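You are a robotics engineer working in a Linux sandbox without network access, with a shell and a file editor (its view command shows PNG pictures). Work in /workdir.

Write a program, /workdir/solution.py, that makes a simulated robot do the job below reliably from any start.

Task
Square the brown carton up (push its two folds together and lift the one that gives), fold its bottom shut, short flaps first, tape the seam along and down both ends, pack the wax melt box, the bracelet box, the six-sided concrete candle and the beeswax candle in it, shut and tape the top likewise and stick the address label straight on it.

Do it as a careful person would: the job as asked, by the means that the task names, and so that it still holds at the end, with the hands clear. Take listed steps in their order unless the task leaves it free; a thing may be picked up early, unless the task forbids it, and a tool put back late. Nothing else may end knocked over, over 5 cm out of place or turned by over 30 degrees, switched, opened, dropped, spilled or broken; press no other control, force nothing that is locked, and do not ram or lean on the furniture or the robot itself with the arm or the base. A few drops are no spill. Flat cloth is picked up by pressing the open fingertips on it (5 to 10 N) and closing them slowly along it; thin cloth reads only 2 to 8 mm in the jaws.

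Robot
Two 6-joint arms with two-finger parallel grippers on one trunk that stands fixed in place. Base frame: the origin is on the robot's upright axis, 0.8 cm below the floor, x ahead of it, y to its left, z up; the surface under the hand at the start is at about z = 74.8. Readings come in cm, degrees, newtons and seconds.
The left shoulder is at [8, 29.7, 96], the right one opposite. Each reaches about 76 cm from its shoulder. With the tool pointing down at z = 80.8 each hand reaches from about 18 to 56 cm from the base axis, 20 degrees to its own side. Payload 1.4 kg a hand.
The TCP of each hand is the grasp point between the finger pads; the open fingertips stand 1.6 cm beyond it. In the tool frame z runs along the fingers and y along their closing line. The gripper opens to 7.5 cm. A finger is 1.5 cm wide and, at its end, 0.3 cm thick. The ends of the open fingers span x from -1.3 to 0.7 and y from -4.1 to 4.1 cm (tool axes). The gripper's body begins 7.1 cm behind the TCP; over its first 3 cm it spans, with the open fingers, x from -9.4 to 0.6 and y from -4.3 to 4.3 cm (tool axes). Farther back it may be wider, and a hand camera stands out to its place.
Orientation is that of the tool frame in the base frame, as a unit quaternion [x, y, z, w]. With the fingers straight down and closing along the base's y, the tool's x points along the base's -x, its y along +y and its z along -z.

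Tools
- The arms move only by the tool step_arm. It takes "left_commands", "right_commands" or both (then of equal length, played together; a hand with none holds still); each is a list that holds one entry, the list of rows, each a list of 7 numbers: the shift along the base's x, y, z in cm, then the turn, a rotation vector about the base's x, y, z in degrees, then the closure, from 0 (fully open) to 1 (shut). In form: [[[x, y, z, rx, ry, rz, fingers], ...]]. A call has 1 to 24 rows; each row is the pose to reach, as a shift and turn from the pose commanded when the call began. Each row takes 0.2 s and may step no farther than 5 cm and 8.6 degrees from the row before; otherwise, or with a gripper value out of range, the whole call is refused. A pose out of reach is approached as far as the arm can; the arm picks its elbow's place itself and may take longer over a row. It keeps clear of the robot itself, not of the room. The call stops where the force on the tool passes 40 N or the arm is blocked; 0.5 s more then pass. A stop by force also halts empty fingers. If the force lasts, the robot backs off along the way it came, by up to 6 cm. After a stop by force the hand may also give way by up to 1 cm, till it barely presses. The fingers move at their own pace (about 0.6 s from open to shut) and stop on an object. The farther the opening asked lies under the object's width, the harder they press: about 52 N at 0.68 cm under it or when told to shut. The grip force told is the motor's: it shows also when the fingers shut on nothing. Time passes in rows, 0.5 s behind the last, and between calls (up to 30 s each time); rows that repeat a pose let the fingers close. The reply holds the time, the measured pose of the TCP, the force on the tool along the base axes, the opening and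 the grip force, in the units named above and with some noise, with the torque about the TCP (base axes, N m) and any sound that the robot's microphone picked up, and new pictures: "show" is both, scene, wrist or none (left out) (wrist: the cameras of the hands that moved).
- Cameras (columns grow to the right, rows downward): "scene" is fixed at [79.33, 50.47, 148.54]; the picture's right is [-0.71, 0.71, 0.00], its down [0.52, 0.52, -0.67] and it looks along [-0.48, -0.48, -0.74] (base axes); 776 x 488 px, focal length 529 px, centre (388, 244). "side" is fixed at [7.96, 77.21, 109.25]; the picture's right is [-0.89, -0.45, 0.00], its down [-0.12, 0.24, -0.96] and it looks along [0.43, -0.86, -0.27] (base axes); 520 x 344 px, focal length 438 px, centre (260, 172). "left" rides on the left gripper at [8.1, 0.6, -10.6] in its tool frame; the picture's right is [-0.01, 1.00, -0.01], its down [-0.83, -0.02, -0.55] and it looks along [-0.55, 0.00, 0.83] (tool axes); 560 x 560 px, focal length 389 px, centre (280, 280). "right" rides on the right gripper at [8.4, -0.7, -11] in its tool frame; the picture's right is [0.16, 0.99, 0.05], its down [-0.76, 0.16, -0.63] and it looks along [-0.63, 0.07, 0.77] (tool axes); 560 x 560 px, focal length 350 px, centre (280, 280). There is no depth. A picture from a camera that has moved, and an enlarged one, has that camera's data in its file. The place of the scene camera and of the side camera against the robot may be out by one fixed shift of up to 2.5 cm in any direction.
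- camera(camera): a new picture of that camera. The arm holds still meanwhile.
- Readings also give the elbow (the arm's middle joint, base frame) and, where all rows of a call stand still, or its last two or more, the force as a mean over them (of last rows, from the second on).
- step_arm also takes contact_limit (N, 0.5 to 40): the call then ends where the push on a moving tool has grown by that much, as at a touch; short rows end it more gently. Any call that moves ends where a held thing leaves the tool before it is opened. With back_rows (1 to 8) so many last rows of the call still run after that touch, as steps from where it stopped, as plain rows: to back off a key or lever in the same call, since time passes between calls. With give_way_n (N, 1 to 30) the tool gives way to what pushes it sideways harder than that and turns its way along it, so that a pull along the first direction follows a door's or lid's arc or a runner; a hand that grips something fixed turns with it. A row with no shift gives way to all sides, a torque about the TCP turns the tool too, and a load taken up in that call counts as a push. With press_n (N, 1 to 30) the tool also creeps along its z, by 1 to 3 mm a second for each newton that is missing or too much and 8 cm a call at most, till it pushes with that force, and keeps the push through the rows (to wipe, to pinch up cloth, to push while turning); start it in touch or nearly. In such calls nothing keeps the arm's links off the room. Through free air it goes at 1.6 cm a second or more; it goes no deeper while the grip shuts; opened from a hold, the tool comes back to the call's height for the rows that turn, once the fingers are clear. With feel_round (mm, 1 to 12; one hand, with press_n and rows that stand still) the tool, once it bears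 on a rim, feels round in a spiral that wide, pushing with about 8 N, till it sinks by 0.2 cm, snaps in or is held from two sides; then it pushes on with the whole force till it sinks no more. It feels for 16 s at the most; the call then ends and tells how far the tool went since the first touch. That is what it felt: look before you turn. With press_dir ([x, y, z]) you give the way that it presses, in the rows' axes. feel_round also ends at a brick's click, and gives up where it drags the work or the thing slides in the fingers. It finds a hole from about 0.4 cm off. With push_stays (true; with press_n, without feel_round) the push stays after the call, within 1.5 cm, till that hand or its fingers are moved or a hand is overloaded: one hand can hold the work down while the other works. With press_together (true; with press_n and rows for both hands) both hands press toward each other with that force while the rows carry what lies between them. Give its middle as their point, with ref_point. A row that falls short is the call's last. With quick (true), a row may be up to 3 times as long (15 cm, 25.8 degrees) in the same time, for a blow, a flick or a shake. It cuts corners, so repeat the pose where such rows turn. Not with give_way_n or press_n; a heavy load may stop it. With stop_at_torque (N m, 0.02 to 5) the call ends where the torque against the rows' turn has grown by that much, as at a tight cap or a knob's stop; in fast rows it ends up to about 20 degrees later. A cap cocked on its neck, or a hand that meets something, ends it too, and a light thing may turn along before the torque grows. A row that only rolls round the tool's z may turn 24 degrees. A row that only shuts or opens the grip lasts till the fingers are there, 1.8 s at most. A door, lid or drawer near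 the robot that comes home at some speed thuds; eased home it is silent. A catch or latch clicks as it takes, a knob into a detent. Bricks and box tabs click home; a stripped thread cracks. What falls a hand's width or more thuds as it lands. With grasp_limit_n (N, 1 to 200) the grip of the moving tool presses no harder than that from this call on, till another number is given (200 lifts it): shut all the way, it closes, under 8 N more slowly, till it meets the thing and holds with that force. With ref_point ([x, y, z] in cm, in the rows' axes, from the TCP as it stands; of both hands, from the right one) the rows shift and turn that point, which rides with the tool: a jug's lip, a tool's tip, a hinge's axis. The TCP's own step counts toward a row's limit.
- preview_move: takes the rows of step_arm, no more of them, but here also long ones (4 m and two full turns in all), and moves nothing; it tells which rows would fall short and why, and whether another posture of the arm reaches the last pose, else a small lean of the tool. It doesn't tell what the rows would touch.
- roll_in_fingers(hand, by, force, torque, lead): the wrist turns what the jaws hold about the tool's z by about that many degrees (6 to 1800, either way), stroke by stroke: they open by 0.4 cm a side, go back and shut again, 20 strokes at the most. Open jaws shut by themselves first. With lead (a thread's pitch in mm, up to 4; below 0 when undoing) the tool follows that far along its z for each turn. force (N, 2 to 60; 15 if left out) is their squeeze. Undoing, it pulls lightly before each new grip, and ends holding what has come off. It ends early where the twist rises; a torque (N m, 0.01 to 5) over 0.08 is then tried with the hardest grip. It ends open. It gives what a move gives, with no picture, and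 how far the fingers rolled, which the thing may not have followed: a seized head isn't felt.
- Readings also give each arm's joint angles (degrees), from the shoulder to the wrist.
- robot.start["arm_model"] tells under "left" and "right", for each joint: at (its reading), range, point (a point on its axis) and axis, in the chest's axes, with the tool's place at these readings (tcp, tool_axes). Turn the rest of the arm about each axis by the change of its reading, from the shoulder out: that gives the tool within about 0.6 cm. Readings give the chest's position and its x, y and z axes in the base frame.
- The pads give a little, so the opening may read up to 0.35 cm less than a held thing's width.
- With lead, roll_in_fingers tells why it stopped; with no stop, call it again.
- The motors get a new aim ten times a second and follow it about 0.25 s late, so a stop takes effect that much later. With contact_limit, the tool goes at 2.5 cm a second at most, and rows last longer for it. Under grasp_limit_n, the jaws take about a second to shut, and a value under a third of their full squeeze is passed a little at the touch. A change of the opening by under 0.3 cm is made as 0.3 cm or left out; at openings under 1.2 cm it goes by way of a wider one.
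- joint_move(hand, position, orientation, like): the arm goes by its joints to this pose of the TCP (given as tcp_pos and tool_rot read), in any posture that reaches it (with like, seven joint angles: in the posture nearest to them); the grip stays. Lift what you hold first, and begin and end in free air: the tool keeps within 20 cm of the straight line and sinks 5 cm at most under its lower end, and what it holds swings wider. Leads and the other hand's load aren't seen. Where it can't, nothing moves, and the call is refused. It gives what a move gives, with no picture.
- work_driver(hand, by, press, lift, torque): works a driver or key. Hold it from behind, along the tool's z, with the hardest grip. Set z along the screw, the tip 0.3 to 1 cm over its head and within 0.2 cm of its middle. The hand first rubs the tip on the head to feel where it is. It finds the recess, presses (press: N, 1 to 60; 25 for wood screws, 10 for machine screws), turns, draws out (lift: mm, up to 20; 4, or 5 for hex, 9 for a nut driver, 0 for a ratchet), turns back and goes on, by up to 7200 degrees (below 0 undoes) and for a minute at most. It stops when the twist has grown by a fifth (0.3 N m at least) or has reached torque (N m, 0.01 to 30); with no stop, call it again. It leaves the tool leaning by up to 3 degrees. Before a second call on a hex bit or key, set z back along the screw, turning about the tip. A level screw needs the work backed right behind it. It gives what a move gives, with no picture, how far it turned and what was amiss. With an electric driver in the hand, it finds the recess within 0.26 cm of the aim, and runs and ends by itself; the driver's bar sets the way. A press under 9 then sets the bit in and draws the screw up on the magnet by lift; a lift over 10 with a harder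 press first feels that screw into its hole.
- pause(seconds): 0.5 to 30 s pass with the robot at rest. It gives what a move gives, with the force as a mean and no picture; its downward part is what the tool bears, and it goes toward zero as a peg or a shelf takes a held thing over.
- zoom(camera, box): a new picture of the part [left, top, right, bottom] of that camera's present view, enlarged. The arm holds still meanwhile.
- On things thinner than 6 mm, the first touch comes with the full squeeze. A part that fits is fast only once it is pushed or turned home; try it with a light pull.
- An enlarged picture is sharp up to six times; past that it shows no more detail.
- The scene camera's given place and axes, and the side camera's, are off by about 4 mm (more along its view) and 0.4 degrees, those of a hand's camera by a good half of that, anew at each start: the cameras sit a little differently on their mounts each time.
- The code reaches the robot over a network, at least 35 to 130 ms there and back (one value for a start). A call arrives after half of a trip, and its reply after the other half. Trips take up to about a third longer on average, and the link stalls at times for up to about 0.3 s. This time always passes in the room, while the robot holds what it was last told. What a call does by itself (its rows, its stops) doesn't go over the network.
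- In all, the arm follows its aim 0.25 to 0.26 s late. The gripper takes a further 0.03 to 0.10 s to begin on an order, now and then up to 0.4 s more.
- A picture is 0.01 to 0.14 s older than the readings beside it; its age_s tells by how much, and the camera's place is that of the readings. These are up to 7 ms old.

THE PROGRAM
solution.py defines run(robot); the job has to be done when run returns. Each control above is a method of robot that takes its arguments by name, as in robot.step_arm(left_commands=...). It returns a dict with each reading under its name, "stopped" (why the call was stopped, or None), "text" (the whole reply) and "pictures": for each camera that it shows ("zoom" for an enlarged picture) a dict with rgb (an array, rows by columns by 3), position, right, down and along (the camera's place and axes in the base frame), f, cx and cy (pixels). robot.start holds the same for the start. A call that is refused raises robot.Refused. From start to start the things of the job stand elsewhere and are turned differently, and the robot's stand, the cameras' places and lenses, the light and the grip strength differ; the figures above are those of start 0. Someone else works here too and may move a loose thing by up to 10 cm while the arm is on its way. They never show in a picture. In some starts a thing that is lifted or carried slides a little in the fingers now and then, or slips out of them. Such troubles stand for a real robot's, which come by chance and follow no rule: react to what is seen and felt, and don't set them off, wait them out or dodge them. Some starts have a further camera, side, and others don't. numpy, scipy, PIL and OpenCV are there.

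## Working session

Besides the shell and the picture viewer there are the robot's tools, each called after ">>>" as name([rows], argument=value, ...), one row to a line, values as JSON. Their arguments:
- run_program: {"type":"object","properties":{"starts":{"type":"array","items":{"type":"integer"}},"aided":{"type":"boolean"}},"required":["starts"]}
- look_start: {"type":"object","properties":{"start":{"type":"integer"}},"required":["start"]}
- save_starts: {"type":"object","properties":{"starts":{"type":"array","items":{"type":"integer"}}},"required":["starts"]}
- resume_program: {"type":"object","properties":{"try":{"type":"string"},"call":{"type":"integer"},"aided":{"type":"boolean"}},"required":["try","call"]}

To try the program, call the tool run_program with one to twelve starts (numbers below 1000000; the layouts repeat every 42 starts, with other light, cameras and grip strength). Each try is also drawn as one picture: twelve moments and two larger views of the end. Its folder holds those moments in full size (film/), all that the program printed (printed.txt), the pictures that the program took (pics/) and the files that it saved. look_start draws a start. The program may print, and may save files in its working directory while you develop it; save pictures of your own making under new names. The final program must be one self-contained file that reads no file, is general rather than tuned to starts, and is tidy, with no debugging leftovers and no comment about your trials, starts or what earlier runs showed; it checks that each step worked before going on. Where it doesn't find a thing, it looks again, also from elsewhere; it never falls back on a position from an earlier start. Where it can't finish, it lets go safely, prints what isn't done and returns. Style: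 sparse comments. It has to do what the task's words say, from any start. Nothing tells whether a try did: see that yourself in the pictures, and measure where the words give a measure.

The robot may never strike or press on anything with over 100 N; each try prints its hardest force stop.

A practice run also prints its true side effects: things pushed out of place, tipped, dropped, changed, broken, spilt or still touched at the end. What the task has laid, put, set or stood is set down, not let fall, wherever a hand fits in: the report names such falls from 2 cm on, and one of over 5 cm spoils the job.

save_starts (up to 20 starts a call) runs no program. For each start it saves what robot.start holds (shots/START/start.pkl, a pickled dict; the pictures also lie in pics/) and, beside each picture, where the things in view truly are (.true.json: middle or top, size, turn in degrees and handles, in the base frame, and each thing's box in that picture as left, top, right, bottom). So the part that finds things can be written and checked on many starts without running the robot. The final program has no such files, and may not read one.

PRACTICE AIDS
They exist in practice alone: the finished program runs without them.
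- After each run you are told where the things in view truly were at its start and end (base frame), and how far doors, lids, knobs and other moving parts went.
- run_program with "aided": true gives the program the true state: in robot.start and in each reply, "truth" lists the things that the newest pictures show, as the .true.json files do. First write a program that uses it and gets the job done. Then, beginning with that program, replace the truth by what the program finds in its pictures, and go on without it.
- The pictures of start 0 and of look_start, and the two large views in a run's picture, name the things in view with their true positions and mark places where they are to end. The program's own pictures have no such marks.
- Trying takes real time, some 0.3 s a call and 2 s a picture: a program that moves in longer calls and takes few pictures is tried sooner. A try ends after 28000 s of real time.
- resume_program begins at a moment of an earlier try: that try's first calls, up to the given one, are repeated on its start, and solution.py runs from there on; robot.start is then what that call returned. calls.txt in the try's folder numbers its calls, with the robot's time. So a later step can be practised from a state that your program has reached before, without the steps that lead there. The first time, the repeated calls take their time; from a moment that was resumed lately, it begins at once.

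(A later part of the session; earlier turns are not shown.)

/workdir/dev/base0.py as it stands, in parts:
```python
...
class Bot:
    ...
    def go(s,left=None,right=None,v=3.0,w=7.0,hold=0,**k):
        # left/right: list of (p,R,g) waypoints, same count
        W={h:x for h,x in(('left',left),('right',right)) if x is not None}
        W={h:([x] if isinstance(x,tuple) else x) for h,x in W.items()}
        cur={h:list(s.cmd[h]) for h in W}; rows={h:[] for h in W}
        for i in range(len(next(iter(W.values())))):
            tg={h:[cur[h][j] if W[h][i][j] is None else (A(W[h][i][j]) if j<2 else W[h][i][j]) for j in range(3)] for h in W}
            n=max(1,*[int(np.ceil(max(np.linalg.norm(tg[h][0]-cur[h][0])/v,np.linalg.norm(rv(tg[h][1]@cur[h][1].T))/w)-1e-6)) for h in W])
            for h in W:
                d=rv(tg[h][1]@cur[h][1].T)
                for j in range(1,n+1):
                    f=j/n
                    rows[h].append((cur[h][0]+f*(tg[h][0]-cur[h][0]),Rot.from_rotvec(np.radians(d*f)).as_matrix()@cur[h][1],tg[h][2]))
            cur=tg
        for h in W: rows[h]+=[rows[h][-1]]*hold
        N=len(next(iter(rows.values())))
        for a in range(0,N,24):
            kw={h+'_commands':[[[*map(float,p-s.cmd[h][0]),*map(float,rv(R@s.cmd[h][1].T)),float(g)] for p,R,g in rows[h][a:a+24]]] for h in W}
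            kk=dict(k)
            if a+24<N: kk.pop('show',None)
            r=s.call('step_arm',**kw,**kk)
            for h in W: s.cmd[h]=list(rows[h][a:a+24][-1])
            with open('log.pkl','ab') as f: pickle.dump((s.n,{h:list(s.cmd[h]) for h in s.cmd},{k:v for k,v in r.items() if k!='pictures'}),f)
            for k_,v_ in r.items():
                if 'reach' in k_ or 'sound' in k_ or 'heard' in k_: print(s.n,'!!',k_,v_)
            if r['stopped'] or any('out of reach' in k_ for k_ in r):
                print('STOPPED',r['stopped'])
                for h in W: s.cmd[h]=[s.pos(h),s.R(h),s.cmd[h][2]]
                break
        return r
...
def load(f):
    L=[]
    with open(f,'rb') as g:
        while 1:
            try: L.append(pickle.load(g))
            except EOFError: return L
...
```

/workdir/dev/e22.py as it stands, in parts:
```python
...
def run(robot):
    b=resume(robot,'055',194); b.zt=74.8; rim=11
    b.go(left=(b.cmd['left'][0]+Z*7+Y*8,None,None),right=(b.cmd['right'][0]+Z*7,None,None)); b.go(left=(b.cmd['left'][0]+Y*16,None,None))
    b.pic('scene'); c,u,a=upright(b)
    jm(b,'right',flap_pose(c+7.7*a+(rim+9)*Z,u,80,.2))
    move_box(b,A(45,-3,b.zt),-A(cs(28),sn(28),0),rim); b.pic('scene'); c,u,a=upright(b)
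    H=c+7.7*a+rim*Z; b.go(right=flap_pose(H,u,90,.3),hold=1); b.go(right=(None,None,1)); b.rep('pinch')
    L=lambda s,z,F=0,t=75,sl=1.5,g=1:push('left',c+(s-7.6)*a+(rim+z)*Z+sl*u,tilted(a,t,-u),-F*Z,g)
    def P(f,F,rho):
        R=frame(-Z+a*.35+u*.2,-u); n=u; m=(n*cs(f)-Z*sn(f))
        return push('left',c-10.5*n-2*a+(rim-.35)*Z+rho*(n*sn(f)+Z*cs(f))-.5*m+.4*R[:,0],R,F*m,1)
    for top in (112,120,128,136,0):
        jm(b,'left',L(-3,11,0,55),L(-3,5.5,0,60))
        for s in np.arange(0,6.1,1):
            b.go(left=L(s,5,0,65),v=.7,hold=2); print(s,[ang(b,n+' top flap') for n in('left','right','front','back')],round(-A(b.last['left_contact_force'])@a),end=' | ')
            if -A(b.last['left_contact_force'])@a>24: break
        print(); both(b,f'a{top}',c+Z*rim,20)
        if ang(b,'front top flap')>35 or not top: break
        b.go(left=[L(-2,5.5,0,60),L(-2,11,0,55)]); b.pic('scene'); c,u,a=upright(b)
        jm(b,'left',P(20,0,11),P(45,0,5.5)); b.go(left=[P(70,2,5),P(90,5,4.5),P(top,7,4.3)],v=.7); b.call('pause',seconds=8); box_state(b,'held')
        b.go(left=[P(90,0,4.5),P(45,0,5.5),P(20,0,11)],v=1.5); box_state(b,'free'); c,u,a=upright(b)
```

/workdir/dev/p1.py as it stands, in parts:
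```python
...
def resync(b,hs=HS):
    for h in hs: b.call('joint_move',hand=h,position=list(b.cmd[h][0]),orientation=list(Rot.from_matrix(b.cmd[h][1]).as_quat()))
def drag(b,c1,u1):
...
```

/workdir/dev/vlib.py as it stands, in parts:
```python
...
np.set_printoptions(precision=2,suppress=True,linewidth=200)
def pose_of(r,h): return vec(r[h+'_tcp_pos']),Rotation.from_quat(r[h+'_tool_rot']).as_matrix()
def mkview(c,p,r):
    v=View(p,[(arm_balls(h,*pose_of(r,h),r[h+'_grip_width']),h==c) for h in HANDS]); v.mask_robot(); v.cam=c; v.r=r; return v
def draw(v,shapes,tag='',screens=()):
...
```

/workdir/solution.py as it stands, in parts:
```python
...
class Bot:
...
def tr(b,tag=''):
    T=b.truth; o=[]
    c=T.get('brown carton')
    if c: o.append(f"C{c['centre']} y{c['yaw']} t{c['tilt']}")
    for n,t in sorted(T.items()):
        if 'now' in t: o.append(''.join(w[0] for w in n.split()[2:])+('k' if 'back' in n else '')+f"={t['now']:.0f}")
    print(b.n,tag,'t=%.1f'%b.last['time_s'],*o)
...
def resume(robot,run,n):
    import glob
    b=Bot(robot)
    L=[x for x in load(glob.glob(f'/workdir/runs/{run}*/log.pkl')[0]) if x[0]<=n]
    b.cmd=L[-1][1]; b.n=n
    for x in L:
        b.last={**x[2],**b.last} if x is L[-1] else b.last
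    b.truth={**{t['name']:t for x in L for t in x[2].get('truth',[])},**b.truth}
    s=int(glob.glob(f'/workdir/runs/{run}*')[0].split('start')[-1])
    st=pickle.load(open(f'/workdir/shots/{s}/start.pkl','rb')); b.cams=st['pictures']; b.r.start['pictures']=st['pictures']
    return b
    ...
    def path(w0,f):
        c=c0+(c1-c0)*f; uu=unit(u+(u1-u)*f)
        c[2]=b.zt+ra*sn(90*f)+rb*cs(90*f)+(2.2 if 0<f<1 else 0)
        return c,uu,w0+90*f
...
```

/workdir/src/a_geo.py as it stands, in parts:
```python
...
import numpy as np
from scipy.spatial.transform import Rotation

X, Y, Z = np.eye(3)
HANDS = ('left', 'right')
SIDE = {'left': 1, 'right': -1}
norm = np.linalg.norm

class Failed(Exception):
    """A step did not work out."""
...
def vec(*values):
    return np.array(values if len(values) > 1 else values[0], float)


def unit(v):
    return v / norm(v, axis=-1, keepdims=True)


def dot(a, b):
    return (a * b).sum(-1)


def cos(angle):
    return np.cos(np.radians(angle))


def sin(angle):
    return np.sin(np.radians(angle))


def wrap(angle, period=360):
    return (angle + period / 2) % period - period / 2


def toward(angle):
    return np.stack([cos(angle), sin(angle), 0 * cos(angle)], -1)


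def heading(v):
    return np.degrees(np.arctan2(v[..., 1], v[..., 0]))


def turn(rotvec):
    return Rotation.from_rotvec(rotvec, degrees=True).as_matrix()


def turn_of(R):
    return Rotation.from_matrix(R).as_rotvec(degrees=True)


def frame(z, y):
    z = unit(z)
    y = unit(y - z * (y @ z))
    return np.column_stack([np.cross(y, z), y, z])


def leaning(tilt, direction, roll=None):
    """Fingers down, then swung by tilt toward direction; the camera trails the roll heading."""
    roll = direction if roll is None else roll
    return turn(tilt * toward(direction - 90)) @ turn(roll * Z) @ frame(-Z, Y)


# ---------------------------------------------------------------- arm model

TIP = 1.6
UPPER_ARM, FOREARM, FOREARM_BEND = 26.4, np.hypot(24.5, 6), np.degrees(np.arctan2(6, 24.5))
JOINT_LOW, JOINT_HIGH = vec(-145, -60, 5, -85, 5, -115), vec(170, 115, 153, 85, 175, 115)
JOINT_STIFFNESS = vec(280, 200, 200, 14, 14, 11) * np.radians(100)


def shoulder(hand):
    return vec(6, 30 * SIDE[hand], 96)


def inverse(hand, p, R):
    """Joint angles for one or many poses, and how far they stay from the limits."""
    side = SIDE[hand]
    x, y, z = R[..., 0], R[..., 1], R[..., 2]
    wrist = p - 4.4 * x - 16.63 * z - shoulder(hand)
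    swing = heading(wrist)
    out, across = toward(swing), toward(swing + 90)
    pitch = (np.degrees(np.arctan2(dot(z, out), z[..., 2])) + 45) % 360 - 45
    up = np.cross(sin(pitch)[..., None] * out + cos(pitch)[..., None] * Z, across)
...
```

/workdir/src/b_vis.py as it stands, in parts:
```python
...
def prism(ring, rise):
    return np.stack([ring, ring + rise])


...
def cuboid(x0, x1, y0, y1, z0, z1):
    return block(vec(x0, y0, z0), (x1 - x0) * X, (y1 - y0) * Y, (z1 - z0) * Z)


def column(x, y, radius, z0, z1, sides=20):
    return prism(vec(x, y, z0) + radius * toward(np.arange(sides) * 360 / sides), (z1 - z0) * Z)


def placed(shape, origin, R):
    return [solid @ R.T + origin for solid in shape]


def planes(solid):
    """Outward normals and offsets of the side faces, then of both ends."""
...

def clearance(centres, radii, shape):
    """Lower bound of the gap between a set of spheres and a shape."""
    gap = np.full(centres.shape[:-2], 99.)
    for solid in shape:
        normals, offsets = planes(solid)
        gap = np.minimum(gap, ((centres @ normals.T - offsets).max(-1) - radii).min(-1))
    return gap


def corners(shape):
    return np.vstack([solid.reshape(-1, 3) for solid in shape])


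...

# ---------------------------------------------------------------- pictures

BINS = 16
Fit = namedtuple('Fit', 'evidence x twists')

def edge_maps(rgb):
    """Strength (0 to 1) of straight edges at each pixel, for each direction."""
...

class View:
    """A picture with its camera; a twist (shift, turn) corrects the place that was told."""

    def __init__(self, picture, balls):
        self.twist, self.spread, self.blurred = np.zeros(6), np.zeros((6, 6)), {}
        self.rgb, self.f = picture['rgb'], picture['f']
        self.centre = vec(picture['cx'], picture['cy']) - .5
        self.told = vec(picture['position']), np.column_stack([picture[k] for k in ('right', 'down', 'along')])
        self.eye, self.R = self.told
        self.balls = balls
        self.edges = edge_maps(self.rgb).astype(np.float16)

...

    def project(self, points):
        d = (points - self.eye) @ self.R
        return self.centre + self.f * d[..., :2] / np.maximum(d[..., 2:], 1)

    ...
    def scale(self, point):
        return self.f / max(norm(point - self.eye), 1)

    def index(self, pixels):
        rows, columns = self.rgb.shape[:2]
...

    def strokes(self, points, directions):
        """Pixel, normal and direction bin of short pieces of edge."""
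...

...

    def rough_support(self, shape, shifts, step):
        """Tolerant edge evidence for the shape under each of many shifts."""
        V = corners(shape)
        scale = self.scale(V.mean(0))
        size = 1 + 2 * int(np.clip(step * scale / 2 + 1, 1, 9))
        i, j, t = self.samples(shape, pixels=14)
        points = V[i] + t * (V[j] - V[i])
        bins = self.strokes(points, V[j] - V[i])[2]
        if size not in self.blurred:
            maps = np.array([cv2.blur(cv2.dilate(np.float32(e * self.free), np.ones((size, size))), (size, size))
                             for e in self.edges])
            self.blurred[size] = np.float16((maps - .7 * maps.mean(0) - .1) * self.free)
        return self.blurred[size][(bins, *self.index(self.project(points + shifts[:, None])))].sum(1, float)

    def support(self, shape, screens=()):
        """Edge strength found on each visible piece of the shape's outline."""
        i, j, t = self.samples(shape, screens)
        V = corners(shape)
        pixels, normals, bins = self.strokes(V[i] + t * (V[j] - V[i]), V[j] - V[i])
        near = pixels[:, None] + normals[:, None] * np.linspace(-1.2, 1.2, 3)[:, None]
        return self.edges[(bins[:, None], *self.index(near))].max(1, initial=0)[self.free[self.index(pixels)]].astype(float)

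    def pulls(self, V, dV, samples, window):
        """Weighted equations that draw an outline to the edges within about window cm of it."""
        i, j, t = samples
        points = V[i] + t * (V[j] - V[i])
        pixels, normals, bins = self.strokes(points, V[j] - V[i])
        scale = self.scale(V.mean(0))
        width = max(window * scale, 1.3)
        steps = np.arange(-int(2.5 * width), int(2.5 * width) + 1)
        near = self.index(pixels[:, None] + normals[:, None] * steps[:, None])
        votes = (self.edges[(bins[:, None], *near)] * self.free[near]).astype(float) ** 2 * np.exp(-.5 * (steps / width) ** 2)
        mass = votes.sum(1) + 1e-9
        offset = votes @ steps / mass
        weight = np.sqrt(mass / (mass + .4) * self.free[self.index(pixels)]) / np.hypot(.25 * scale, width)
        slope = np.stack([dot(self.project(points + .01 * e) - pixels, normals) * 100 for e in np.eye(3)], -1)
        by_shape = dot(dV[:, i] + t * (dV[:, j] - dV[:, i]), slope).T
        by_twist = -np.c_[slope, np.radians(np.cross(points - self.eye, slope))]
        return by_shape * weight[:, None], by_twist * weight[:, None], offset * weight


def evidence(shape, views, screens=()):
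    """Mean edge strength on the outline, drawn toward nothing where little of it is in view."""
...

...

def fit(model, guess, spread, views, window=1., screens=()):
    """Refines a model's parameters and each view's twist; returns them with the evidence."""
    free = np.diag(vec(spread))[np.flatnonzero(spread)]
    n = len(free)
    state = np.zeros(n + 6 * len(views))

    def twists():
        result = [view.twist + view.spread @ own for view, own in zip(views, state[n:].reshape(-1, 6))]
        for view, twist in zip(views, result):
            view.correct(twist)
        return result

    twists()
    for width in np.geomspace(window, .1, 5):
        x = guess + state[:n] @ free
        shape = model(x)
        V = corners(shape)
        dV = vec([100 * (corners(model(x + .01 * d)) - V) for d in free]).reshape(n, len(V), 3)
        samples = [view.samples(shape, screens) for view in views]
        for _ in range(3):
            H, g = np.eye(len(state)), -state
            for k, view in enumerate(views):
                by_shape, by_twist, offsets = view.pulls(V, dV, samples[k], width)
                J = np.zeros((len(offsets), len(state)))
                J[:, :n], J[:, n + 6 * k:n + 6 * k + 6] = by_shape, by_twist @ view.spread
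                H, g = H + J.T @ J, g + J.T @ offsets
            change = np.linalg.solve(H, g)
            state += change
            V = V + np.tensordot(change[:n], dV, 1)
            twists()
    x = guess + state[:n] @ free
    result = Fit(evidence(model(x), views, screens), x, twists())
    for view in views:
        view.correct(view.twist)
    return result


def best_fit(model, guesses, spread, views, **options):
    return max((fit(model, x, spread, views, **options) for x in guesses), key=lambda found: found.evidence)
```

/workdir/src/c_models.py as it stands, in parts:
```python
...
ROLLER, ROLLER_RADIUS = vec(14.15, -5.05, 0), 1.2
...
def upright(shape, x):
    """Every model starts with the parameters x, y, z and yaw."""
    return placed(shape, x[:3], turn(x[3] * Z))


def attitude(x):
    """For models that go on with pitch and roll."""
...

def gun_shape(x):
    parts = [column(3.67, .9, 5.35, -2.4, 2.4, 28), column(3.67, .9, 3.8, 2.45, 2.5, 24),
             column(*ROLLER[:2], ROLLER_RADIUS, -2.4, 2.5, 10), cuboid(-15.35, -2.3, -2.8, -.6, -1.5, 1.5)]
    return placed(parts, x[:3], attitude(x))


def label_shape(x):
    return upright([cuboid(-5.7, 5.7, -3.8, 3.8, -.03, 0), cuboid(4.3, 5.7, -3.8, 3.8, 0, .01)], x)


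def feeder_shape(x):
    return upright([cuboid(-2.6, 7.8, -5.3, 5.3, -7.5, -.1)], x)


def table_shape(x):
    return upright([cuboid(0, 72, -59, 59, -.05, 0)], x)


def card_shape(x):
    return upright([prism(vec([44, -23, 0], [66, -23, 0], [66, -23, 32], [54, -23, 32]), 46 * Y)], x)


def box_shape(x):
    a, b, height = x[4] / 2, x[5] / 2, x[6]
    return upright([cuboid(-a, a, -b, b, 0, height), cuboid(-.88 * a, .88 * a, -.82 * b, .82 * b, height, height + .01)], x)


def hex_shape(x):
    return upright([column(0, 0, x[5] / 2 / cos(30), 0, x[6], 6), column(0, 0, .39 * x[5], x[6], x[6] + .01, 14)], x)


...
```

```bash
cd /workdir; python3 - <<'E'
s=open('src/a_geo.py').read()
s=s.replace("from scipy.spatial.transform import Rotation\n","from scipy.optimize import least_squares\nfrom scipy.sparse.csgraph import shortest_path\nfrom scipy.spatial.distance import cdist\nfrom scipy.spatial.transform import Rotation\n")
s=s.replace("HANDS = ('left', 'right')\nSIDE = {'left': 1, 'right': -1}\n","ZERO = np.zeros(3)\n")
i=s.index("def turn(rotvec)")
s=s[:i]+'''def turn(rotvec):
    return Rotation.from_rotvec(rotvec.reshape(-1, 3), degrees=True).as_matrix().reshape(*rotvec.shape, 3)


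def turn_of(R):
    return Rotation.from_matrix(R).as_rotvec(degrees=True)


def spin(angle):
    return turn(np.multiply.outer(angle, Z))


def frame(z, y):
    z, y = np.broadcast_arrays(unit(z), y)
    y = unit(y - z * dot(y, z)[..., None])
    return np.stack([np.cross(y, z), y, z], -1)


def leaning(tilt, direction, roll):
    """Fingers down, then swung by tilt toward direction; the camera trails the roll heading."""
    return turn(vec(tilt)[..., None] * toward(direction - 90)) @ spin(roll) @ frame(-Z, Y)


def grid(*axes):
    return [values.ravel() for values in np.meshgrid(*map(vec, axes))]


# ---------------------------------------------------------------- arm model

TIP = 1.6 * Z
UPPER_ARM, FOREARM, FOREARM_BEND = 26.4, np.hypot(24.5, 6), np.degrees(np.arctan2(6, 24.5))
JOINT_LOW, JOINT_HIGH = vec(-110, -42, 5, -85, 5, -115), vec(100, 115, 152, 85, 175, 115)
JOINT_STIFFNESS = vec(280, 200, 200, 14, 14, 11) * np.radians(100)


def shoulder(side):
    return vec(6, 30 * side, 96)


def inverse(side, p, R):
    """Joint angles for one or many poses; beyond the arm's reach the elbow's angle goes on falling."""
    x, y, z = R[..., 0], R[..., 1], R[..., 2]
    wrist = p - 4.4 * x - 16.63 * z - shoulder(side)
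    swing = heading(wrist)
    out, across = toward(swing), toward(swing + 90)
    pitch = (np.degrees(np.arctan2(dot(z, out), z[..., 2])) + 45) % 360 - 45
    up = np.cross(sin(pitch)[..., None] * out + cos(pitch)[..., None] * Z, across)
    reach, rise = dot(wrist, out) - 2 - 7.4 * sin(pitch), wrist[..., 2] - 7.4 * cos(pitch)
    straight = (reach ** 2 + rise ** 2 - UPPER_ARM ** 2 - FOREARM ** 2) / (2 * UPPER_ARM * FOREARM)
    bend = np.degrees(np.arccos(np.clip(straight, -1, 1))) - 30 * np.maximum(straight - 1, 0)
    lift = np.degrees(np.arctan2(reach, rise) - np.arctan2(FOREARM * sin(bend), UPPER_ARM + FOREARM * cos(bend)))
    elbow = bend + FOREARM_BEND
    return np.stack([-side * swing, lift, elbow, pitch - lift - elbow,
                     90 + side * np.degrees(np.arcsin(np.clip(dot(z, across), -1, 1))),
                     -side * np.degrees(np.arctan2(dot(y, up), -dot(x, up)))], -1)


def margin(q):
    """How many degrees the joints stay from their ends and the elbow from being straight."""
    return np.minimum(np.minimum(q - JOINT_LOW, JOINT_HIGH - q).min(-1), q[..., 2] - FOREARM_BEND - 15)


def skeleton(side, q):
    """The TCP, the tool's orientation, and the wrist motor, knuckle, elbow and root of the arm."""
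    out, across = toward(-side * q[..., 0]), toward(90 - side * q[..., 0])
    lift, bend, flex, yaw, roll = (q[..., i, None] for i in range(1, 6))
    pitch, yaw, roll = lift + bend + flex, side * (yaw - 90), -side * roll

    def along(angle):
        return sin(angle) * out + cos(angle) * Z

    root = shoulder(side) + 2 * out
    elbow = root + UPPER_ARM * along(lift)
    knuckle = elbow + FOREARM * along(lift + bend - FOREARM_BEND)
    wrist, up = knuckle + 7.4 * along(pitch), along(pitch - 90)
    z, level = along(pitch) * cos(yaw) + across * sin(yaw), across * cos(yaw) - along(pitch) * sin(yaw)
    x, y = level * sin(roll) - up * cos(roll), level * cos(roll) + up * sin(roll)
    return wrist + 4.4 * x + 16.63 * z, np.stack([x, y, z], -1), (wrist + 4.5 * up, knuckle, elbow, root)


def hand_balls(opening):
    """Spheres (x, y, z, radius) in the tool frame that cover the fingers, body and camera."""
    balls = [(x, side * (opening / 2 + r), z, r)
             for side in (-1, 1)
             for z, back, r in ((1.3, -1.1, .25), (0, -2.1, .5), (-1.5, -3, .75), (-3, -4.4, 1), (-4.6, -7, 1.15))
             for x in np.linspace(back, .6 - r, 2 + int(-back / 2))]
    balls += [(x, y, -6.7, 1.5) for x in (-8.4, -5.9, -3.4, -.9)
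              for y in np.linspace(-1, 1, 4) * max(2.7, opening / 2 + 1.2)]
    balls += [(-4.4, 0, z, 2.9) for z in (-10, -13, -16, -19)]
    balls += [(x, 0, -12, .6) for x in (0, 2, 4, 6)] + [(8.5, 0, -11.5, 1.9)]
    return vec(balls)
'''
open('src/a_geo.py','w').write(s)

s=open('src/b_vis.py').read()
a=s.index("def clearance"); b=s.index("def corners")
s=s[:a]+'''def clearance(centres, radii, shape, most=4.):
    """The gap between each set of spheres and a shape, as far as it is under the most."""
    gaps = np.full(centres.shape[:-1], most + 9)
    for solid in shape:
        low, high = solid.min((0, 1)), solid.max((0, 1))
        near = (abs(centres - (low + high) / 2) - (high - low) / 2).max(-1) < radii + most
        if near.any():
            normals, offsets = planes(solid)
            beyond = centres[near] @ normals.T - offsets
            side, end = beyond[:, :-2].max(1), beyond[:, -2:].max(1)
            gaps[near] = np.minimum(gaps[near], np.where(np.minimum(side, end) > 0, np.hypot(side, end), beyond.max(1)))
    return np.minimum((gaps - radii).min(-1), most)


'''+s[b:]
a=s.index("class View"); b=s.index("    def project")
s=s[:a]+'''def twisted(place, twist):
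    return place[0] + twist[:3], turn(twist[3:]) @ place[1]


class View:
    """A picture with its camera's place, which is uncertain by a twist (shift, turn) of the given spread."""

    def __init__(self, picture, place, spread, balls):
        self.rgb, self.f = picture['rgb'], picture['f']
        self.centre = vec(picture['cx'], picture['cy']) - .5
        self.spread, self.blurred = spread, {}
        self.put(place)
        free = np.zeros(self.rgb.shape[:2], np.uint8)
        free[3:-3, 3:-3] = 1
        for centres, radii in balls:
            for d, radius in zip((centres - self.eye) @ self.R, radii):
                if d[2] > radius / 2 + .5:
                    u, v = np.clip(self.centre + self.f * d[:2] / d[2], -9999, 9999).astype(int)
                    cv2.circle(free, (int(u), int(v)), int(self.f * radius / d[2]), 0, -1)
        self.free = free > 0
        self.edges = np.uint8(255 * edge_maps(self.rgb)) * free

    def put(self, place):
        self.place = self.eye, self.R = place

    def twist(self, twist):
        self.eye, self.R = twisted(self.place, twist)

'''+s[b:]
a=s.index("    def rough_support"); b=s.index("    def support")
s=s[:a]+'''    def rough_support(self, shape, shifts, step):
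        """Tolerant edge evidence for the shape under each of many shifts."""
        V = corners(shape)
        if not self.free[self.index(self.project(V[::3] + shifts[::7, None]))].any():
            return np.zeros(len(shifts))
        i, j, t = self.samples(shape, pixels=14)
        points = V[i] + t * (V[j] - V[i])
        bins = self.strokes(points, V[j] - V[i])[2]
        cell = int(np.clip(step * self.scale(V.mean(0)) / 3 + 1, 2, 6))
        if cell not in self.blurred:
            size = (3 * cell - 1 | 1,) * 2
            maps = vec([cv2.blur(cv2.dilate(e, np.ones(size)), size)[::cell, ::cell] for e in self.edges]) / 255
            self.blurred[cell] = np.float16((maps - .7 * maps.mean(0) - .1) * self.free[::cell, ::cell])
        rows, columns = self.index(self.project(points + shifts[:, None]) + (cell - 1) / 2)
        return self.blurred[cell][bins, rows // cell, columns // cell].sum(1, float)

'''+s[b:]
s=s.replace(".max(1, initial=0)[self.free[self.index(pixels)]].astype(float)",".max(1, initial=0)[self.free[self.index(pixels)]] / 255")
s=s.replace("(self.edges[(bins[:, None], *near)] * self.free[near]).astype(float) ** 2","(self.edges[(bins[:, None], *near)] / 255) ** 2")
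s=s.replace("Fit = namedtuple('Fit', 'evidence x twists')","Fit = namedtuple('Fit', 'evidence x places')")
a=s.index("def fit("); b=s.index("def best_fit")
s=s[:a]+'''def fit(model, guess, spread, views, window=1., screens=()):
    """Refines a model's parameters together with the places of the cameras."""
    free = np.diag(vec(spread))[np.flatnonzero(spread)]
    n = len(free)
    state = np.zeros(n + 6 * len(views))
    for width in np.geomspace(window, .1, 5):
        x = guess + state[:n] @ free
        shape = model(x)
        V = corners(shape)
        dV = vec([100 * (corners(model(x + .01 * d)) - V) for d in free]).reshape(n, len(V), 3)
        samples = [view.samples(shape, screens) for view in views]
        for _ in range(3):
            H, g = np.eye(len(state)), -state
            for k, view in enumerate(views):
                by_shape, by_twist, offsets = view.pulls(V, dV, samples[k], width)
                J = np.zeros((len(offsets), len(state)))
                J[:, :n], J[:, n + 6 * k:n + 6 * k + 6] = by_shape, by_twist * view.spread
                H, g = H + J.T @ J, g + J.T @ offsets
            change = np.linalg.solve(H, g)
            state += change
            V = V + np.tensordot(change[:n], dV, 1)
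            for view, twist in zip(views, state[n:].reshape(-1, 6)):
                view.twist(view.spread * twist)
    x = guess + state[:n] @ free
    result = Fit(evidence(model(x), views, screens), x, [(view.eye, view.R) for view in views])
    for view in views:
        view.put(view.place)
    return result


'''+s[b:]
open('src/b_vis.py','w').write(s)

s=open('src/c_models.py').read()
s=s.replace("turn(x[3] * Z))","spin(x[3]))")
a=s.index("def gun_shape"); b=s.index("def box_shape")
s=s[:a]+'''def gun_shape(x):
    parts = [column(3.7, .87, 5.36, -2.45, 2.35, 24), column(3.7, .87, 3.68, 2.4, 2.45, 20),
             column(3.7, .87, 1.5, 2.7, 2.75, 10), column(*ROLLER[:2], ROLLER_RADIUS, -2.4, 2.5, 10),
             cuboid(-15.1, -2.3, -2.9, -.92, -1.58, 1.25)]
    return placed(parts, x[:3], attitude(x))


def label_shape(x):
    return upright([cuboid(-5.7, 5.7, -3.8, 3.8, -.03, 0), cuboid(4.25, 5.7, -3.8, 3.8, 0, .01)], x)


def feeder_shape(x):
    return upright([cuboid(-2.4, 8.3, -5.87, 5.87, -7.4, -.25)], x) + label_shape(x)


def table_shape(x):
    return upright([cuboid(0, x[4], -x[5] / 2, x[5] / 2, -.05, 0)], x)


def card_shape(x):
    """The room that the instruction card at the back of the table may take."""
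    return upright([prism(vec([45, -40, 0], [68, -40, 0], [68, -40, 29], [58, -40, 29]), 80 * Y)], x)


'''+s[b:]
s=s.replace("column(0, 0, .39 * x[5], x[6], x[6] + .01, 14)","column(0, 0, .415 * x[5], x[6], x[6] + .01, 6)")
open('src/c_models.py','w').write(s)
E
cat > src/d_rig.py <<'E'


# ---------------------------------------------------------------- the robot

# How far the truth may lie from the readings: joint zeros, base shift, base tilt, camera shift, camera turn.
ARM_ERROR = vec(.6, .6, .8, 2.2, 1.5, 2.5, .7, .7, .7, .4, .4, .4, .25, .25, .4, .25, .25, .25)
SCENE_ERROR = vec(1.4, 1.4, 1.4, .4, .4, .4)
VIEW_SPREAD = vec(.15, .15, .15, .3, .3, .3)
Order = namedtuple('Order', 'p R grip')


def told_place(picture):
    return vec(picture['position']), np.column_stack([picture[key] for key in ('right', 'down', 'along')])


class Arm:
    """Translates between true poses on one side and readings and orders on the other."""

    def __init__(self, hand, start):
        self.hand, self.side = hand, 1 if hand == 'left' else -1
        self.error = 0 * ARM_ERROR
        self.read(start)
        p, R = self.told
        self.order, self.adrift = Order(p, R, 0), False
        eye, axes = told_place(start['pictures'][hand])
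        self.mount = (eye - p) @ R, R.T @ axes
        self.let_go()

    def read(self, reply):
        hand = self.hand
        self.told = vec(reply[hand + '_tcp_pos']), Rotation.from_quat(reply[hand + '_tool_rot']).as_matrix()
        self.q = inverse(self.side, *self.told)
        self.width, self.force = reply[hand + '_grip_width'], vec(reply[hand + '_contact_force'])

    def carry(self, shape, weight=0.):
        p, R = self.pose()
        self.load, self.weight = (corners(shape) - p) @ R, weight

    def let_go(self):
        self.load, self.weight = np.zeros((0, 3)), 0.

    def true(self, points):
        return (points - shoulder(self.side)) @ turn(-self.error[9:12]) + shoulder(self.side) + self.error[6:9]

    def pose(self, q=None):
        p, R, _ = skeleton(self.side, (self.q if q is None else q) + self.error[:6])
        return self.true(p), turn(self.error[9:12]) @ R

    def point(self, by=TIP, q=None):
        p, R = self.pose(q)
        return p + R @ by

    def camera(self, q=None):
        p, R = self.pose(q)
        offset, axes = twisted(self.mount, self.error[12:])
        return p + R @ offset, R @ axes

    def joints(self, point, R, by=TIP):
        """The joint readings at which the tool's point `by` truly is at the given point."""
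        tilt, base = turn(self.error[9:12]), shoulder(self.side)
        return inverse(self.side, (point - R @ by - base - self.error[6:9]) @ tilt + base, tilt.T @ R) - self.error[:6]

    def at(self, q, grip=None):
        return Order(*skeleton(self.side, q)[:2], grip)

    def to(self, point, R, grip=None, force=ZERO, by=TIP):
        """The order under which the soft joints bear the load and push with the force at that pose."""
        q = self.joints(point, R, by)
        nudged = q + np.degrees(1e-4) * np.eye(6)
        torque = (self.point(by, nudged) - self.point(by, q)) @ force
        if self.weight:
            middle = self.load.mean(0)
            torque += (self.point(middle, nudged) - self.point(middle, q))[:, 2] * self.weight
        return self.at(q + 1e4 * torque / JOINT_STIFFNESS, grip)

    def shifted(self, shift, grip=None):
        return Order(self.order.p + shift, self.order.R, grip)

    def balls(self, q=None, opening=None):
        """Spheres that cover the load, hand and arm; the last six are the upper arm."""
        p, R, (motor, knuckle, elbow, root) = skeleton(self.side, (self.q if q is None else q) + self.error[:6])
        local = np.vstack([np.pad(self.load, ((0, 0), (0, 1))), hand_balls(self.width if opening is None else opening)])
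        links = [motor, *np.linspace(knuckle, elbow, 7), *np.linspace(elbow, root, 7)[1:]]
        centres = np.concatenate([p[..., None, :] + local[:, :3] @ np.swapaxes(R, -1, -2), np.stack(links, -2)], -2)
        return self.true(centres), np.r_[local[:, 3], [4.4] * len(links)]


class Rig:
    """Moves both arms clear of the obstacles and takes pictures."""

    BODY = [cuboid(-20, 14, -42, 42, 60, 91), column(-3, 0, 6, 91, 170, 6)]

    def __init__(self, robot, obstacles):
        self.robot, self.obstacles = robot, obstacles
        self.left, self.right = self.arms = [Arm(hand, robot.start) for hand in ('left', 'right')]
        self.scene_picture, self.scene_error = robot.start['pictures']['scene'], 0 * SCENE_ERROR
        self.random, self.heard = np.random.default_rng(0), ''

    def other(self, arm):
        return self.right if arm is self.left else self.left

    def call(self, tool, **arguments):
        reply = getattr(self.robot, tool)(**arguments)
        for arm in self.arms:
            if arm.hand + '_tcp_pos' in reply:
                arm.read(reply)
        self.heard += str(reply.get('heard', ''))
        return reply

    def wait(self, seconds):
        self.call('pause', seconds=seconds)

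    def move(self, paths, speed=3., swing=7., rest=1, **options):
        """Plays the arms' lists of orders together, at so many cm and degrees a row."""
        rows = {arm: [arm.order] for arm in paths}
        for goals in zip(*paths.values()):
            legs = [(own, own[-1], goal, turn_of(goal.R @ own[-1].R.T)) for own, goal in zip(rows.values(), goals)]
            count = 1 + int(max(max(norm(b.p - a.p) / speed, norm(w) / swing) for _, a, b, w in legs))
            for own, a, b, w in legs:
                own += [Order(a.p + f * (b.p - a.p), turn(f * w) @ a.R, a.grip if b.grip is None else b.grip)
                        for f in np.arange(1, count + 1) / count]
        rows = {arm: own[1:] + own[-1:] * rest for arm, own in rows.items()}
        while any(rows.values()):
            reply = self.call('step_arm', **options, **{
                arm.hand + '_commands': [[np.r_[p - arm.order.p, turn_of(R @ arm.order.R.T), grip].tolist()
                                          for p, R, grip in own[:24]]] for arm, own in rows.items()})
            stop = reply['stopped'] or next((f'{key}: {reply[key]}' for key in reply if 'out of reach' in key), None)
            for arm, own in rows.items():
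                arm.order, rows[arm] = own[:24][-1], own[24:]
                if stop:
                    arm.order = Order(*arm.told, arm.order.grip)
                arm.adrift |= bool(stop) or 'press_n' in options
            if stop:
                raise Failed(stop)

    def grip(self, arm, closure, force=200):
        self.move({arm: [arm.shifted(ZERO, closure)]}, rest=0, grasp_limit_n=force)

    def gap(self, arm, q, opening=None, shape=None, alone=False):
        """Clearance of one or many postures from the obstacles and the other arm."""
        centres, radii = arm.balls(q, opening)
        gap = clearance(centres[..., :-6, :], radii[:-6], self.BODY + (self.obstacles() if shape is None else shape))
        if alone:
            return gap
        others, sizes = self.other(arm).balls()
        gaps = np.full(centres.shape[:-1], 99.)
        near = ((centres > others.min(0) - 13) & (centres < others.max(0) + 13)).all(-1)
        gaps[near] = (cdist(centres[near], others) - sizes).min(1)
        return np.minimum(gap, (gaps - radii).min(-1) - 2)

    def choose(self, arm, q, cost, room=2.5, **options):
        """Index and flaw of the best series of postures: cheap, clear of things and off the joints' ends."""
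        q = q.reshape(len(q), -1, 6)
        free = margin(q).min(1)
        flaw = np.maximum(0, 1 - free / 10) ** 2 * 3
        best, total = None, np.inf
        for batch in np.array_split(np.argsort(cost + flaw), 1 + q.size // 900):
            if (cost + flaw)[batch[0]] >= total:
                break
            flaw[batch] += np.maximum(0, 1 - self.gap(arm, q[batch], **options).min(1) / room) ** 2 * 3
            k = batch[np.argmin((cost + flaw)[batch])]
            if (cost + flaw)[k] < total:
                best, total = k, (cost + flaw)[k]
        return best, flaw[best]

    def route(self, arm, start, goal, opening):
        """Postures from start to goal, by a roadmap whose links are checked as they are needed."""
        ends, weights = vec(start, goal), vec(1, 1, 1, .6, .6, .4)
        tight = self.gap(arm, ends, opening)

        def lack(q):
            need = np.minimum((tight + .1 * cdist(q * weights, ends * weights)).min(1), 3) - .5
            return np.maximum(0, need - self.gap(arm, q, opening))

        p, R = arm.pose(ends)
        nodes = [arm.joints(p + up * Z - back * R[..., 2], R, ZERO) for up in (0, 5, 12) for back in (0, 5, 12)][1:]
        nodes += [middle + self.random.normal(0, size, (8, 6)) / weights
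                  for middle in (start, goal, ends.mean(0)) for size in (8, 18, 35)]
        nodes = np.vstack(nodes)
        nodes = np.vstack([ends, nodes[(margin(nodes) > 3) & (lack(nodes) == 0)]])
        lengths = cdist(nodes * weights, nodes * weights)
        costs, lacks = lengths + 10, {}
        while True:
            before = shortest_path(costs, indices=1, return_predecessors=True)[1]
            way = [0]
            while way[-1] != 1:
                way.append(before[way[-1]])
            links = [tuple(sorted(link)) for link in zip(way, way[1:])]
            if all(link in lacks for link in links):
                if max(lacks[link] for link in links) > 2.2:
                    raise Failed(f'no free way for the {arm.hand} arm')
                return nodes[way]
            for i, j in set(links) - set(lacks):
                lacks[i, j] = lack(np.linspace(nodes[i], nodes[j], 3 + int(lengths[i, j] / 3))).max()
                costs[i, j] = costs[j, i] = costs[i, j] + 200 * lacks[i, j]

    def travel(self, arm, order, pace=1.):
        """Takes the arm through free air to the order."""
        if arm.adrift:
            self.call('joint_move', hand=arm.hand, position=arm.order.p.tolist(),
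                      orientation=Rotation.from_matrix(arm.order.R).as_quat().tolist())
            arm.adrift = False
        opening = arm.width if order.grip is None else max(arm.width, 7.5 * (1 - order.grip))
        way = self.route(arm, inverse(arm.side, *arm.order[:2]), inverse(arm.side, *order[:2]), opening)
        orders = []
        for a, b in zip(way, way[1:]):
            p, R, _ = skeleton(arm.side, np.linspace(a, b, 11))
            rate = max(norm(np.diff(p, axis=0), axis=1).max() / 4.4, norm(turn_of(R[1:] @ R[:-1].mT), axis=1).max() / 8)
            orders += [arm.at(q, order.grip) for q in np.linspace(a, b, 2 + int(10 * rate / pace))]
        self.move({arm: orders[1:]}, 4.8, 8.4)

    def stand_by(self, arm):
        """Puts the hand up at its own side, out of the other one's way."""
        self.travel(arm, arm.to(vec(28, 42 * arm.side, 101), leaning(25, 30 * arm.side, 30 * arm.side)))

    def masks(self, riding=None):
        result = []
        for arm in self.arms:
            centres, radii = (values[len(arm.load):] for values in arm.balls())
            result.append((centres, radii * 1.3 + .1 if arm is riding else radii + .6))
        return result

    def view(self, arm):
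        picture = self.call('camera', camera=arm.hand)['pictures'][arm.hand]
        view, q = View(picture, arm.camera(), VIEW_SPREAD, self.masks(arm)), arm.q
        view.locate = lambda: arm.camera(q)
        return view

    def scene(self, target, radius):
        """The scene camera's view of a ball round the target."""
        whole = self.scene_picture

        def locate():
            return twisted(told_place(whole), self.scene_error)

        d = (target - locate()[0]) @ locate()[1]
        size = vec(whole['rgb'].shape[1::-1])
        half = size / 2 * np.clip(2 * radius * whole['f'] / d[2] / size[1], .2, 1)
        middle = np.clip(size / 2 + whole['f'] * d[:2] / d[2], half, size - half)
        box = np.r_[middle - half, middle + half].round().astype(int).tolist()
        view = View(self.call('zoom', camera='scene', box=box)['pictures']['zoom'], locate(),
                    vec(.3, .3, .3, .05, .05, .05), self.masks())
        view.locate = locate
        return view

    def look(self, arm, target, distance=32., slope=55., bearing=None, unlike=()):
        """A hand camera's view of the target, from about that far, that steeply and along that bearing."""
        count = 4000
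        far, steep = distance * self.random.uniform(.75, 1.5, count), slope + self.random.uniform(-25, 25, count)
        ahead = heading(target - shoulder(arm.side)) + self.random.normal(0, 70, count)
        sight = toward(ahead) * cos(steep)[:, None] - np.outer(sin(steep), Z)
        eyes = target - far[:, None] * sight
        R = frame(sight, self.random.normal(size=(count, 3))) @ turn(-13 * X) @ arm.mount[1].T
        q = arm.joints(eyes, R, arm.mount[0])
        cost = norm(q - arm.q, axis=1) / 70 + (4 * np.log(far / distance)) ** 2 + ((steep - slope) / 20) ** 2
        if bearing is not None:
            cost += (wrap(ahead - bearing) / 35) ** 2
        for earlier in unlike:
            cost += 6 * np.exp(-norm(q - earlier, axis=1) / 70)
        centres, radii = self.other(arm).balls()
        along = np.clip(sight @ (target - centres).T, 8, far[:, None])
        beside = norm(target - centres - along[..., None] * sight[:, None], axis=2) - radii
        cost += np.maximum(0, 7 - beside.min(1)) / 2
        best, flaw = self.choose(arm, q, cost, room=4)
        if flaw > 2:
            raise Failed(f'the {arm.hand} camera finds no viewpoint')
        self.travel(arm, arm.at(q[best]))
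        return self.view(arm)
E
python3 -c "import numpy; print(numpy.__version__)"
```

```text
2.3.5
```

```bash
cd /workdir; cat > src/e_survey.py <<'E'


# ---------------------------------------------------------------- finding things

TABLE_LEVEL, WORK_PLACE = 74.5, vec(45, 0, 0)
SURE = .4


class Thing:
    def __init__(self, name, model, x, spread):
        self.name, self.model, self.x, self.spread, self.held = name, model, vec(x), vec(spread), False

    @property
    def shape(self):
        return self.model(self.x)


class Bench:
    """What stands where, as the cameras tell it."""

    def __init__(self, robot):
        self.rig = Rig(robot, self.obstacles)
        self.left, self.right = self.rig.arms
        self.level, self.things = TABLE_LEVEL, []
        self.fixed = [cuboid(14, 120, -90, 90, 60, TABLE_LEVEL + 11), cuboid(62, 120, -50, 50, 60, TABLE_LEVEL + 30)]

    def obstacles(self, *but):
        return self.fixed + self.screens(*but)

    def screens(self, *but):
        return [solid for thing in self.things if not thing.held and thing not in but for solid in thing.shape]

    def on_table(self, x, y):
        return vec(x, y, self.level)

    def survey(self):
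        rig, views, overviews = self.rig, [], []
        for arm in rig.arms:
            rig.stand_by(rig.other(arm))
            postures = []
            for distance in (44, 38, 34, 32, 32, 32):
                views.append(rig.look(arm, self.on_table(45, 0), distance, 55, None, postures))
                postures.append(arm.q)
            for x, y in ((52, 24), (42, 48)):
                overviews.append(rig.look(arm, self.on_table(x, y * arm.side), 42, 65))
        rig.stand_by(self.right)
        for y, radius in ((0, 26), (34, 28), (-36, 28), (0, 70)):
            views.append(rig.scene(self.on_table(47, y), radius))
E
cat > src/y_run.py <<'E'


class Job(Bench):
    STEPS = ('survey',)
E
cat > dev/h.py <<'E'


# ================================================================ dev harness
import pickle, time, traceback, glob, os, sys
np.set_printoptions(precision=2, suppress=True, linewidth=220)
cv2.setNumThreads(1)
DEV = dict(n=0, truth={}, seen={}, t=0.)
def log(*a):
    with open('log.txt', 'a') as f: print(f"{DEV['n']} {DEV['t']:.0f}s", *a, file=f)
def flaps():
    T = DEV['truth']; o = ''
    g = lambda n: '%.0f' % T['brown carton ' + n]['now'] if DEV['seen'].get('brown carton ' + n) == DEV['n'] else '-'
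    if DEV['seen'].get('brown carton') == DEV['n']: c = T['brown carton']; o = f"C{c['centre']} y{c['yaw']:.0f} t{c['tilt']} "
    return o + 'w' + '/'.join(g(s + ' wall') for s in ('left', 'back')) + ''.join(' ' + k[0].upper() + ','.join(g(f'{s} {k} flap') for s in ('left', 'right', 'front', 'back')) for k in ('bottom', 'top'))
class Recorder:
    def __init__(s, robot): s.r, s.start, s.Refused = robot, robot.start, robot.Refused
    def __getattr__(s, tool):
        def call(**k):
            r = getattr(s.r, tool)(**k); DEV['n'] += 1; DEV['t'] = r.get('time_s', DEV['t'])
            for t in r.get('truth', []): DEV['truth'][t['name']] = t; DEV['seen'][t['name']] = DEV['n']
            slim = {**r, 'pictures': {c: {a: b for a, b in p.items() if a != 'rgb'} for c, p in r.get('pictures', {}).items()}}
            with open('rec.pkl', 'ab') as f: pickle.dump((DEV['n'], tool, k, slim), f)
            return r
        return call
_move = Rig.move
def logged_move(self, paths, *a, **k):
    fr = [f for f in traceback.extract_stack() if f.name not in ('logged_move', 'travel', 'grip')]
    where = '<'.join(f.name for f in fr[:-3:-1]) + f':{fr[-1].lineno}'; h = len(self.heard)
    try: _move(self, paths, *a, **k)
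    except Failed as e: where += f' !!STOP {e}'; raise
    finally:
        (c1, r1), (c2, r2) = (arm.balls() for arm in self.arms); gap = (cdist(c1, c2) - r2 - r1[:, None]).min()
        log(' ', where, *[f"{arm.hand[0].upper()}{arm.point().round(1)} F{arm.force.round().astype(int)} w{arm.width:.2f} m{min(margin(inverse(arm.side, *o[:2])) for o in paths[arm]):.0f}" for arm in paths], f'gap{gap:.1f}' if gap < 3 else '', flaps(), self.heard[h:])
Rig.move = logged_move
class Saver(pickle.Pickler):
    def persistent_id(s, o):
        if isinstance(o, Recorder): return 'robot'
        if callable(o) and globals().get(getattr(o, '__name__', '')) is o: return o.__name__
def load_job(file, robot):
    class Loader(pickle.Unpickler):
        def persistent_load(s, n): return robot if n == 'robot' else globals()[n]
    job, dev = Loader(open(file, 'rb')).load(); DEV.update(dev); return job
def run(robot):
    robot = Recorder(robot); first = 0; t0 = robot.start['time_s']
    if t0 > 1:
        for file in sorted(glob.glob('/workdir/runs/*/ck_*.pkl'), key=os.path.getmtime, reverse=True):
            _, k, n, t, x = os.path.basename(file)[:-4].split('_')
            if abs(float(t) - t0) < .3 and abs(float(x) - robot.start['left_tcp_pos'][0]) < .3: break
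        else: raise SystemExit('no checkpoint at %s' % t0)
        job, first = load_job(file, robot), int(k)
    else: job = Job(robot); pickle.dump(robot.start, open('start.pkl', 'wb'))
    for k, step in list(enumerate(Job.STEPS))[first:LAST + 1]:
        log('==', k, step)
        try: job.do(step) if hasattr(job, 'do') else getattr(job, step)()
        except Exception as e:
            log(traceback.format_exc()); print('FAILED', k, step, repr(e)[:200]); break
        job.rig.wait(.5)
        Saver(open(f"ck_{k + 1}_{DEV['n']}_{DEV['t']:.2f}_{job.left.told[0][0]:.2f}.pkl", 'wb')).dump((job, DEV))
    import resource
    print('cpu %.0f s, %.0f MB' % (time.process_time(), resource.getrusage(0).ru_maxrss / 1e3))
E
cat > dev/b.sh <<'E'
#!/bin/bash
# b.sh LAST : dev build; b.sh final : clean build
cd /workdir; cat src/[a-z]_*.py > solution.py
if [ "$1" = final ]; then sed -i '/^ *log(.*)$/d' solution.py; else cat dev/h.py >> solution.py; echo "LAST = ${1:-99}" >> solution.py; fi
python3 -m py_compile solution.py; python3 -m pyflakes solution.py 2>/dev/null | grep -v "imported but\|redefinition"; wc -l solution.py
E
chmod +x dev/b.sh; dev/b.sh; cat > dev/vlib.py <<'E'
import pickle,sys,glob,time,os,json
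sys.path.insert(0,'/workdir')
from tools_m import montage
for f in sorted(glob.glob('/workdir/src/[a-z]_*.py'))+['/workdir/dev/h.py']: exec(compile(open(f).read(),f,'exec'))
Rig.move=_move
def log(*a): print(DEV['n'],*a)
def bright(rgb):
    g=np.log(0.5)/np.log(np.clip(rgb.mean()/255,.1,.5)); return (255*(rgb[...,::-1]/255.)**g).astype(np.uint8)
def draw(v,shapes,tag='',screens=()):
    im=bright(v.rgb); im[~v.free]=im[~v.free]*[1,.6,.6]
    for shape in shapes:
        i,j,t=v.samples(shape,screens,5); V=corners(shape)
        for u in v.project(V[i]+t*(V[j]-V[i])): cv2.circle(im,tuple(int(a) for a in np.clip(u*8,-1e5,1e5)),7,(0,255,0),-1,cv2.LINE_AA,3)
    cv2.putText(im,tag,(5,25),0,.8,(0,255,255),2); return im
def crop(v,shape,size=380,pad=12,tag=''):
    u=v.project(corners(shape)); c=(u.min(0)+u.max(0))/2; r=(u.max(0)-u.min(0)).max()/2+pad; k=size/2/r
    im=cv2.warpAffine(bright(v.rgb),np.array([[k,0,size/2-k*c[0]],[0,k,size/2-k*c[1]]]),(size,size),flags=cv2.INTER_CUBIC)
    i,j,t=v.samples(shape,(),7/k); V=corners(shape)
    for u in (v.project(V[i]+t*(V[j]-V[i]))-c)*k+size/2: cv2.circle(im,tuple(int(a) for a in np.clip(u*8,-1e5,1e5)),8,(0,255,0),-1,cv2.LINE_AA,3)
    cv2.putText(im,tag,(3,16),0,.5,(0,255,255),1); return im
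def true_flat(T):
    C=T['brown carton']; c=vec(C['centre']); return vec(c[0],c[1],c[2]-.18,C['yaw'],2.1)
def records(d):
    L=[]
    with open(d+'/rec.pkl','rb') as g:
        while 1:
            try: L.append(pickle.load(g))
            except EOFError: return L
class Fake:
    """Kinematic stand-in; with a run folder it replays that run's pictures and the readings before them."""
    Refused=KeyError
    def __init__(s,start=None,d=None,after=0):
        s.d=d; s.start=start or (pickle.load(open(d+'/start.pkl','rb')) if not after else None); s.L=[x for x in records(d) if x[0]>after] if d else None; s.rig=None; s.truth={}
    def state(s):
        r={'stopped':None}
        if s.L is not None:
            for n,tool,k,x in s.L:
                if tool in('camera','zoom'): break
                r.update({a:b for a,b in x.items() if a.startswith(('left_','right_'))})
        return r
    def step_arm(s,**k):
        r=s.state()
        for a in s.rig.arms:
            if a.hand+'_commands' in k:
                rows=vec(k[a.hand+'_commands'][0]); assert np.isfinite(rows).all() and len(rows)<=24
                if s.L is None:
                    r.update({a.hand+'_tcp_pos':a.order.p+rows[-1,:3],a.hand+'_tool_rot':Rotation.from_matrix(turn(rows[-1,3:6])@a.order.R).as_quat(),a.hand+'_grip_width':7.5*(1-rows[-1,6]),a.hand+'_contact_force':ZERO})
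        DEV['t']+=.2*len(rows)+.6; return r
    def pause(s,**k): return s.state()
    joint_move=pause
    def picture(s,name):
        if s.L is None: return {'pictures':{name:s.start['pictures']['scene' if name=='zoom' else name]}}
        r=s.state()
        while s.L[0][1] not in('camera','zoom'): s.L.pop(0)
        n,tool,k,x=s.L.pop(0); DEV['n']=n
        for t in x.get('truth',[]): DEV['truth'][t['name']]=t; DEV['seen'][t['name']]=n
        return {**r,'pictures':{name:{**x['pictures'][name],'rgb':cv2.imread(f'{s.d}/pics/{n:03d}_{name}.png')[...,::-1].copy()}}}
    def camera(s,camera): return s.picture(camera)
    def zoom(s,**k): return s.picture('zoom')
def fake_job(**k):
    f=Fake(**k); j=Job(f); f.rig=j.rig; return j
def job_at(d,step):
    file=glob.glob(f'{d}/ck_{step}_*')[0]; f=Fake(d=d,after=int(os.path.basename(file).split('_')[2])); j=load_job(file,f); f.rig=j.rig; return j
E
cat > /tmp/t1.py <<'E'
exec(open('/workdir/dev/vlib.py').read())
for s in (0,1,6):
    j=fake_job(start=pickle.load(open(f'/workdir/shots/{s}/start.pkl','rb'))); t=time.time(); DEV['t']=0
    v=Rig.view
    def vv(self,arm): print(arm.hand,arm.q.round(),arm.camera()[0].round(),round(DEV['t'])) if s==0 else 0; return v(self,arm)
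    Rig.view=vv; j.survey(); Rig.view=v; print(time.time()-t,DEV['t'])
E
python3 /tmp/t1.py
```

```text
872 solution.py
left [ 8. 11. 93. 68. 58.  7.] [ 27.  23. 108.] 5
left [ 46. -13. 139.  17. 101. -91.] [ 34.  20. 104.] 9
left [  70.   41.   70.   73.  131. -104.] [ 34. -10. 108.] 12
left [ 45.  42.  61.  70. 103.  64.] [28. -6. 99.] 18
left [  9.  -1. 138.  10.  53. 100.] [ 30.  13. 105.] 21
left [ 39.   2. 119.  30.  93. 106.] [ 27.  -2. 104.] 23
left [  6. -25. 130.  39.  86. 106.] [ 30.  15. 111.] 25
left [-21. -26. 132.  44.  94. 107.] [ 34.  28. 108.] 27
right [24. 10. 94. 64. 72. 30.] [ 24. -14. 109.] 33
right [ 71.  19. 112.  39. 138. -60.] [ 26.  -8. 106.] 38
right [ 29.  24.  90.  50.  82. -90.] [ 49. -20. 102.] 40
right [ 23.  -5. 140.   8.  66.  93.] [ 24.  -7. 103.] 46
right [ 46.  37.  69.  66.  99. 107.] [ 31.  13. 102.] 48
right [-1. 51. 65. 78. 35. 97.] [ 54. -19. 107.] 52
right [-23.  32.  76.  74.  49.  96.] [ 50. -34. 113.] 53
right [-22.  15.  88.  71.  89.  82.] [ 41. -30. 109.] 55
2.5523273944854736 58.199999999999996
2.537545919418335 57.400000000000006
2.4662044048309326 57.6
```

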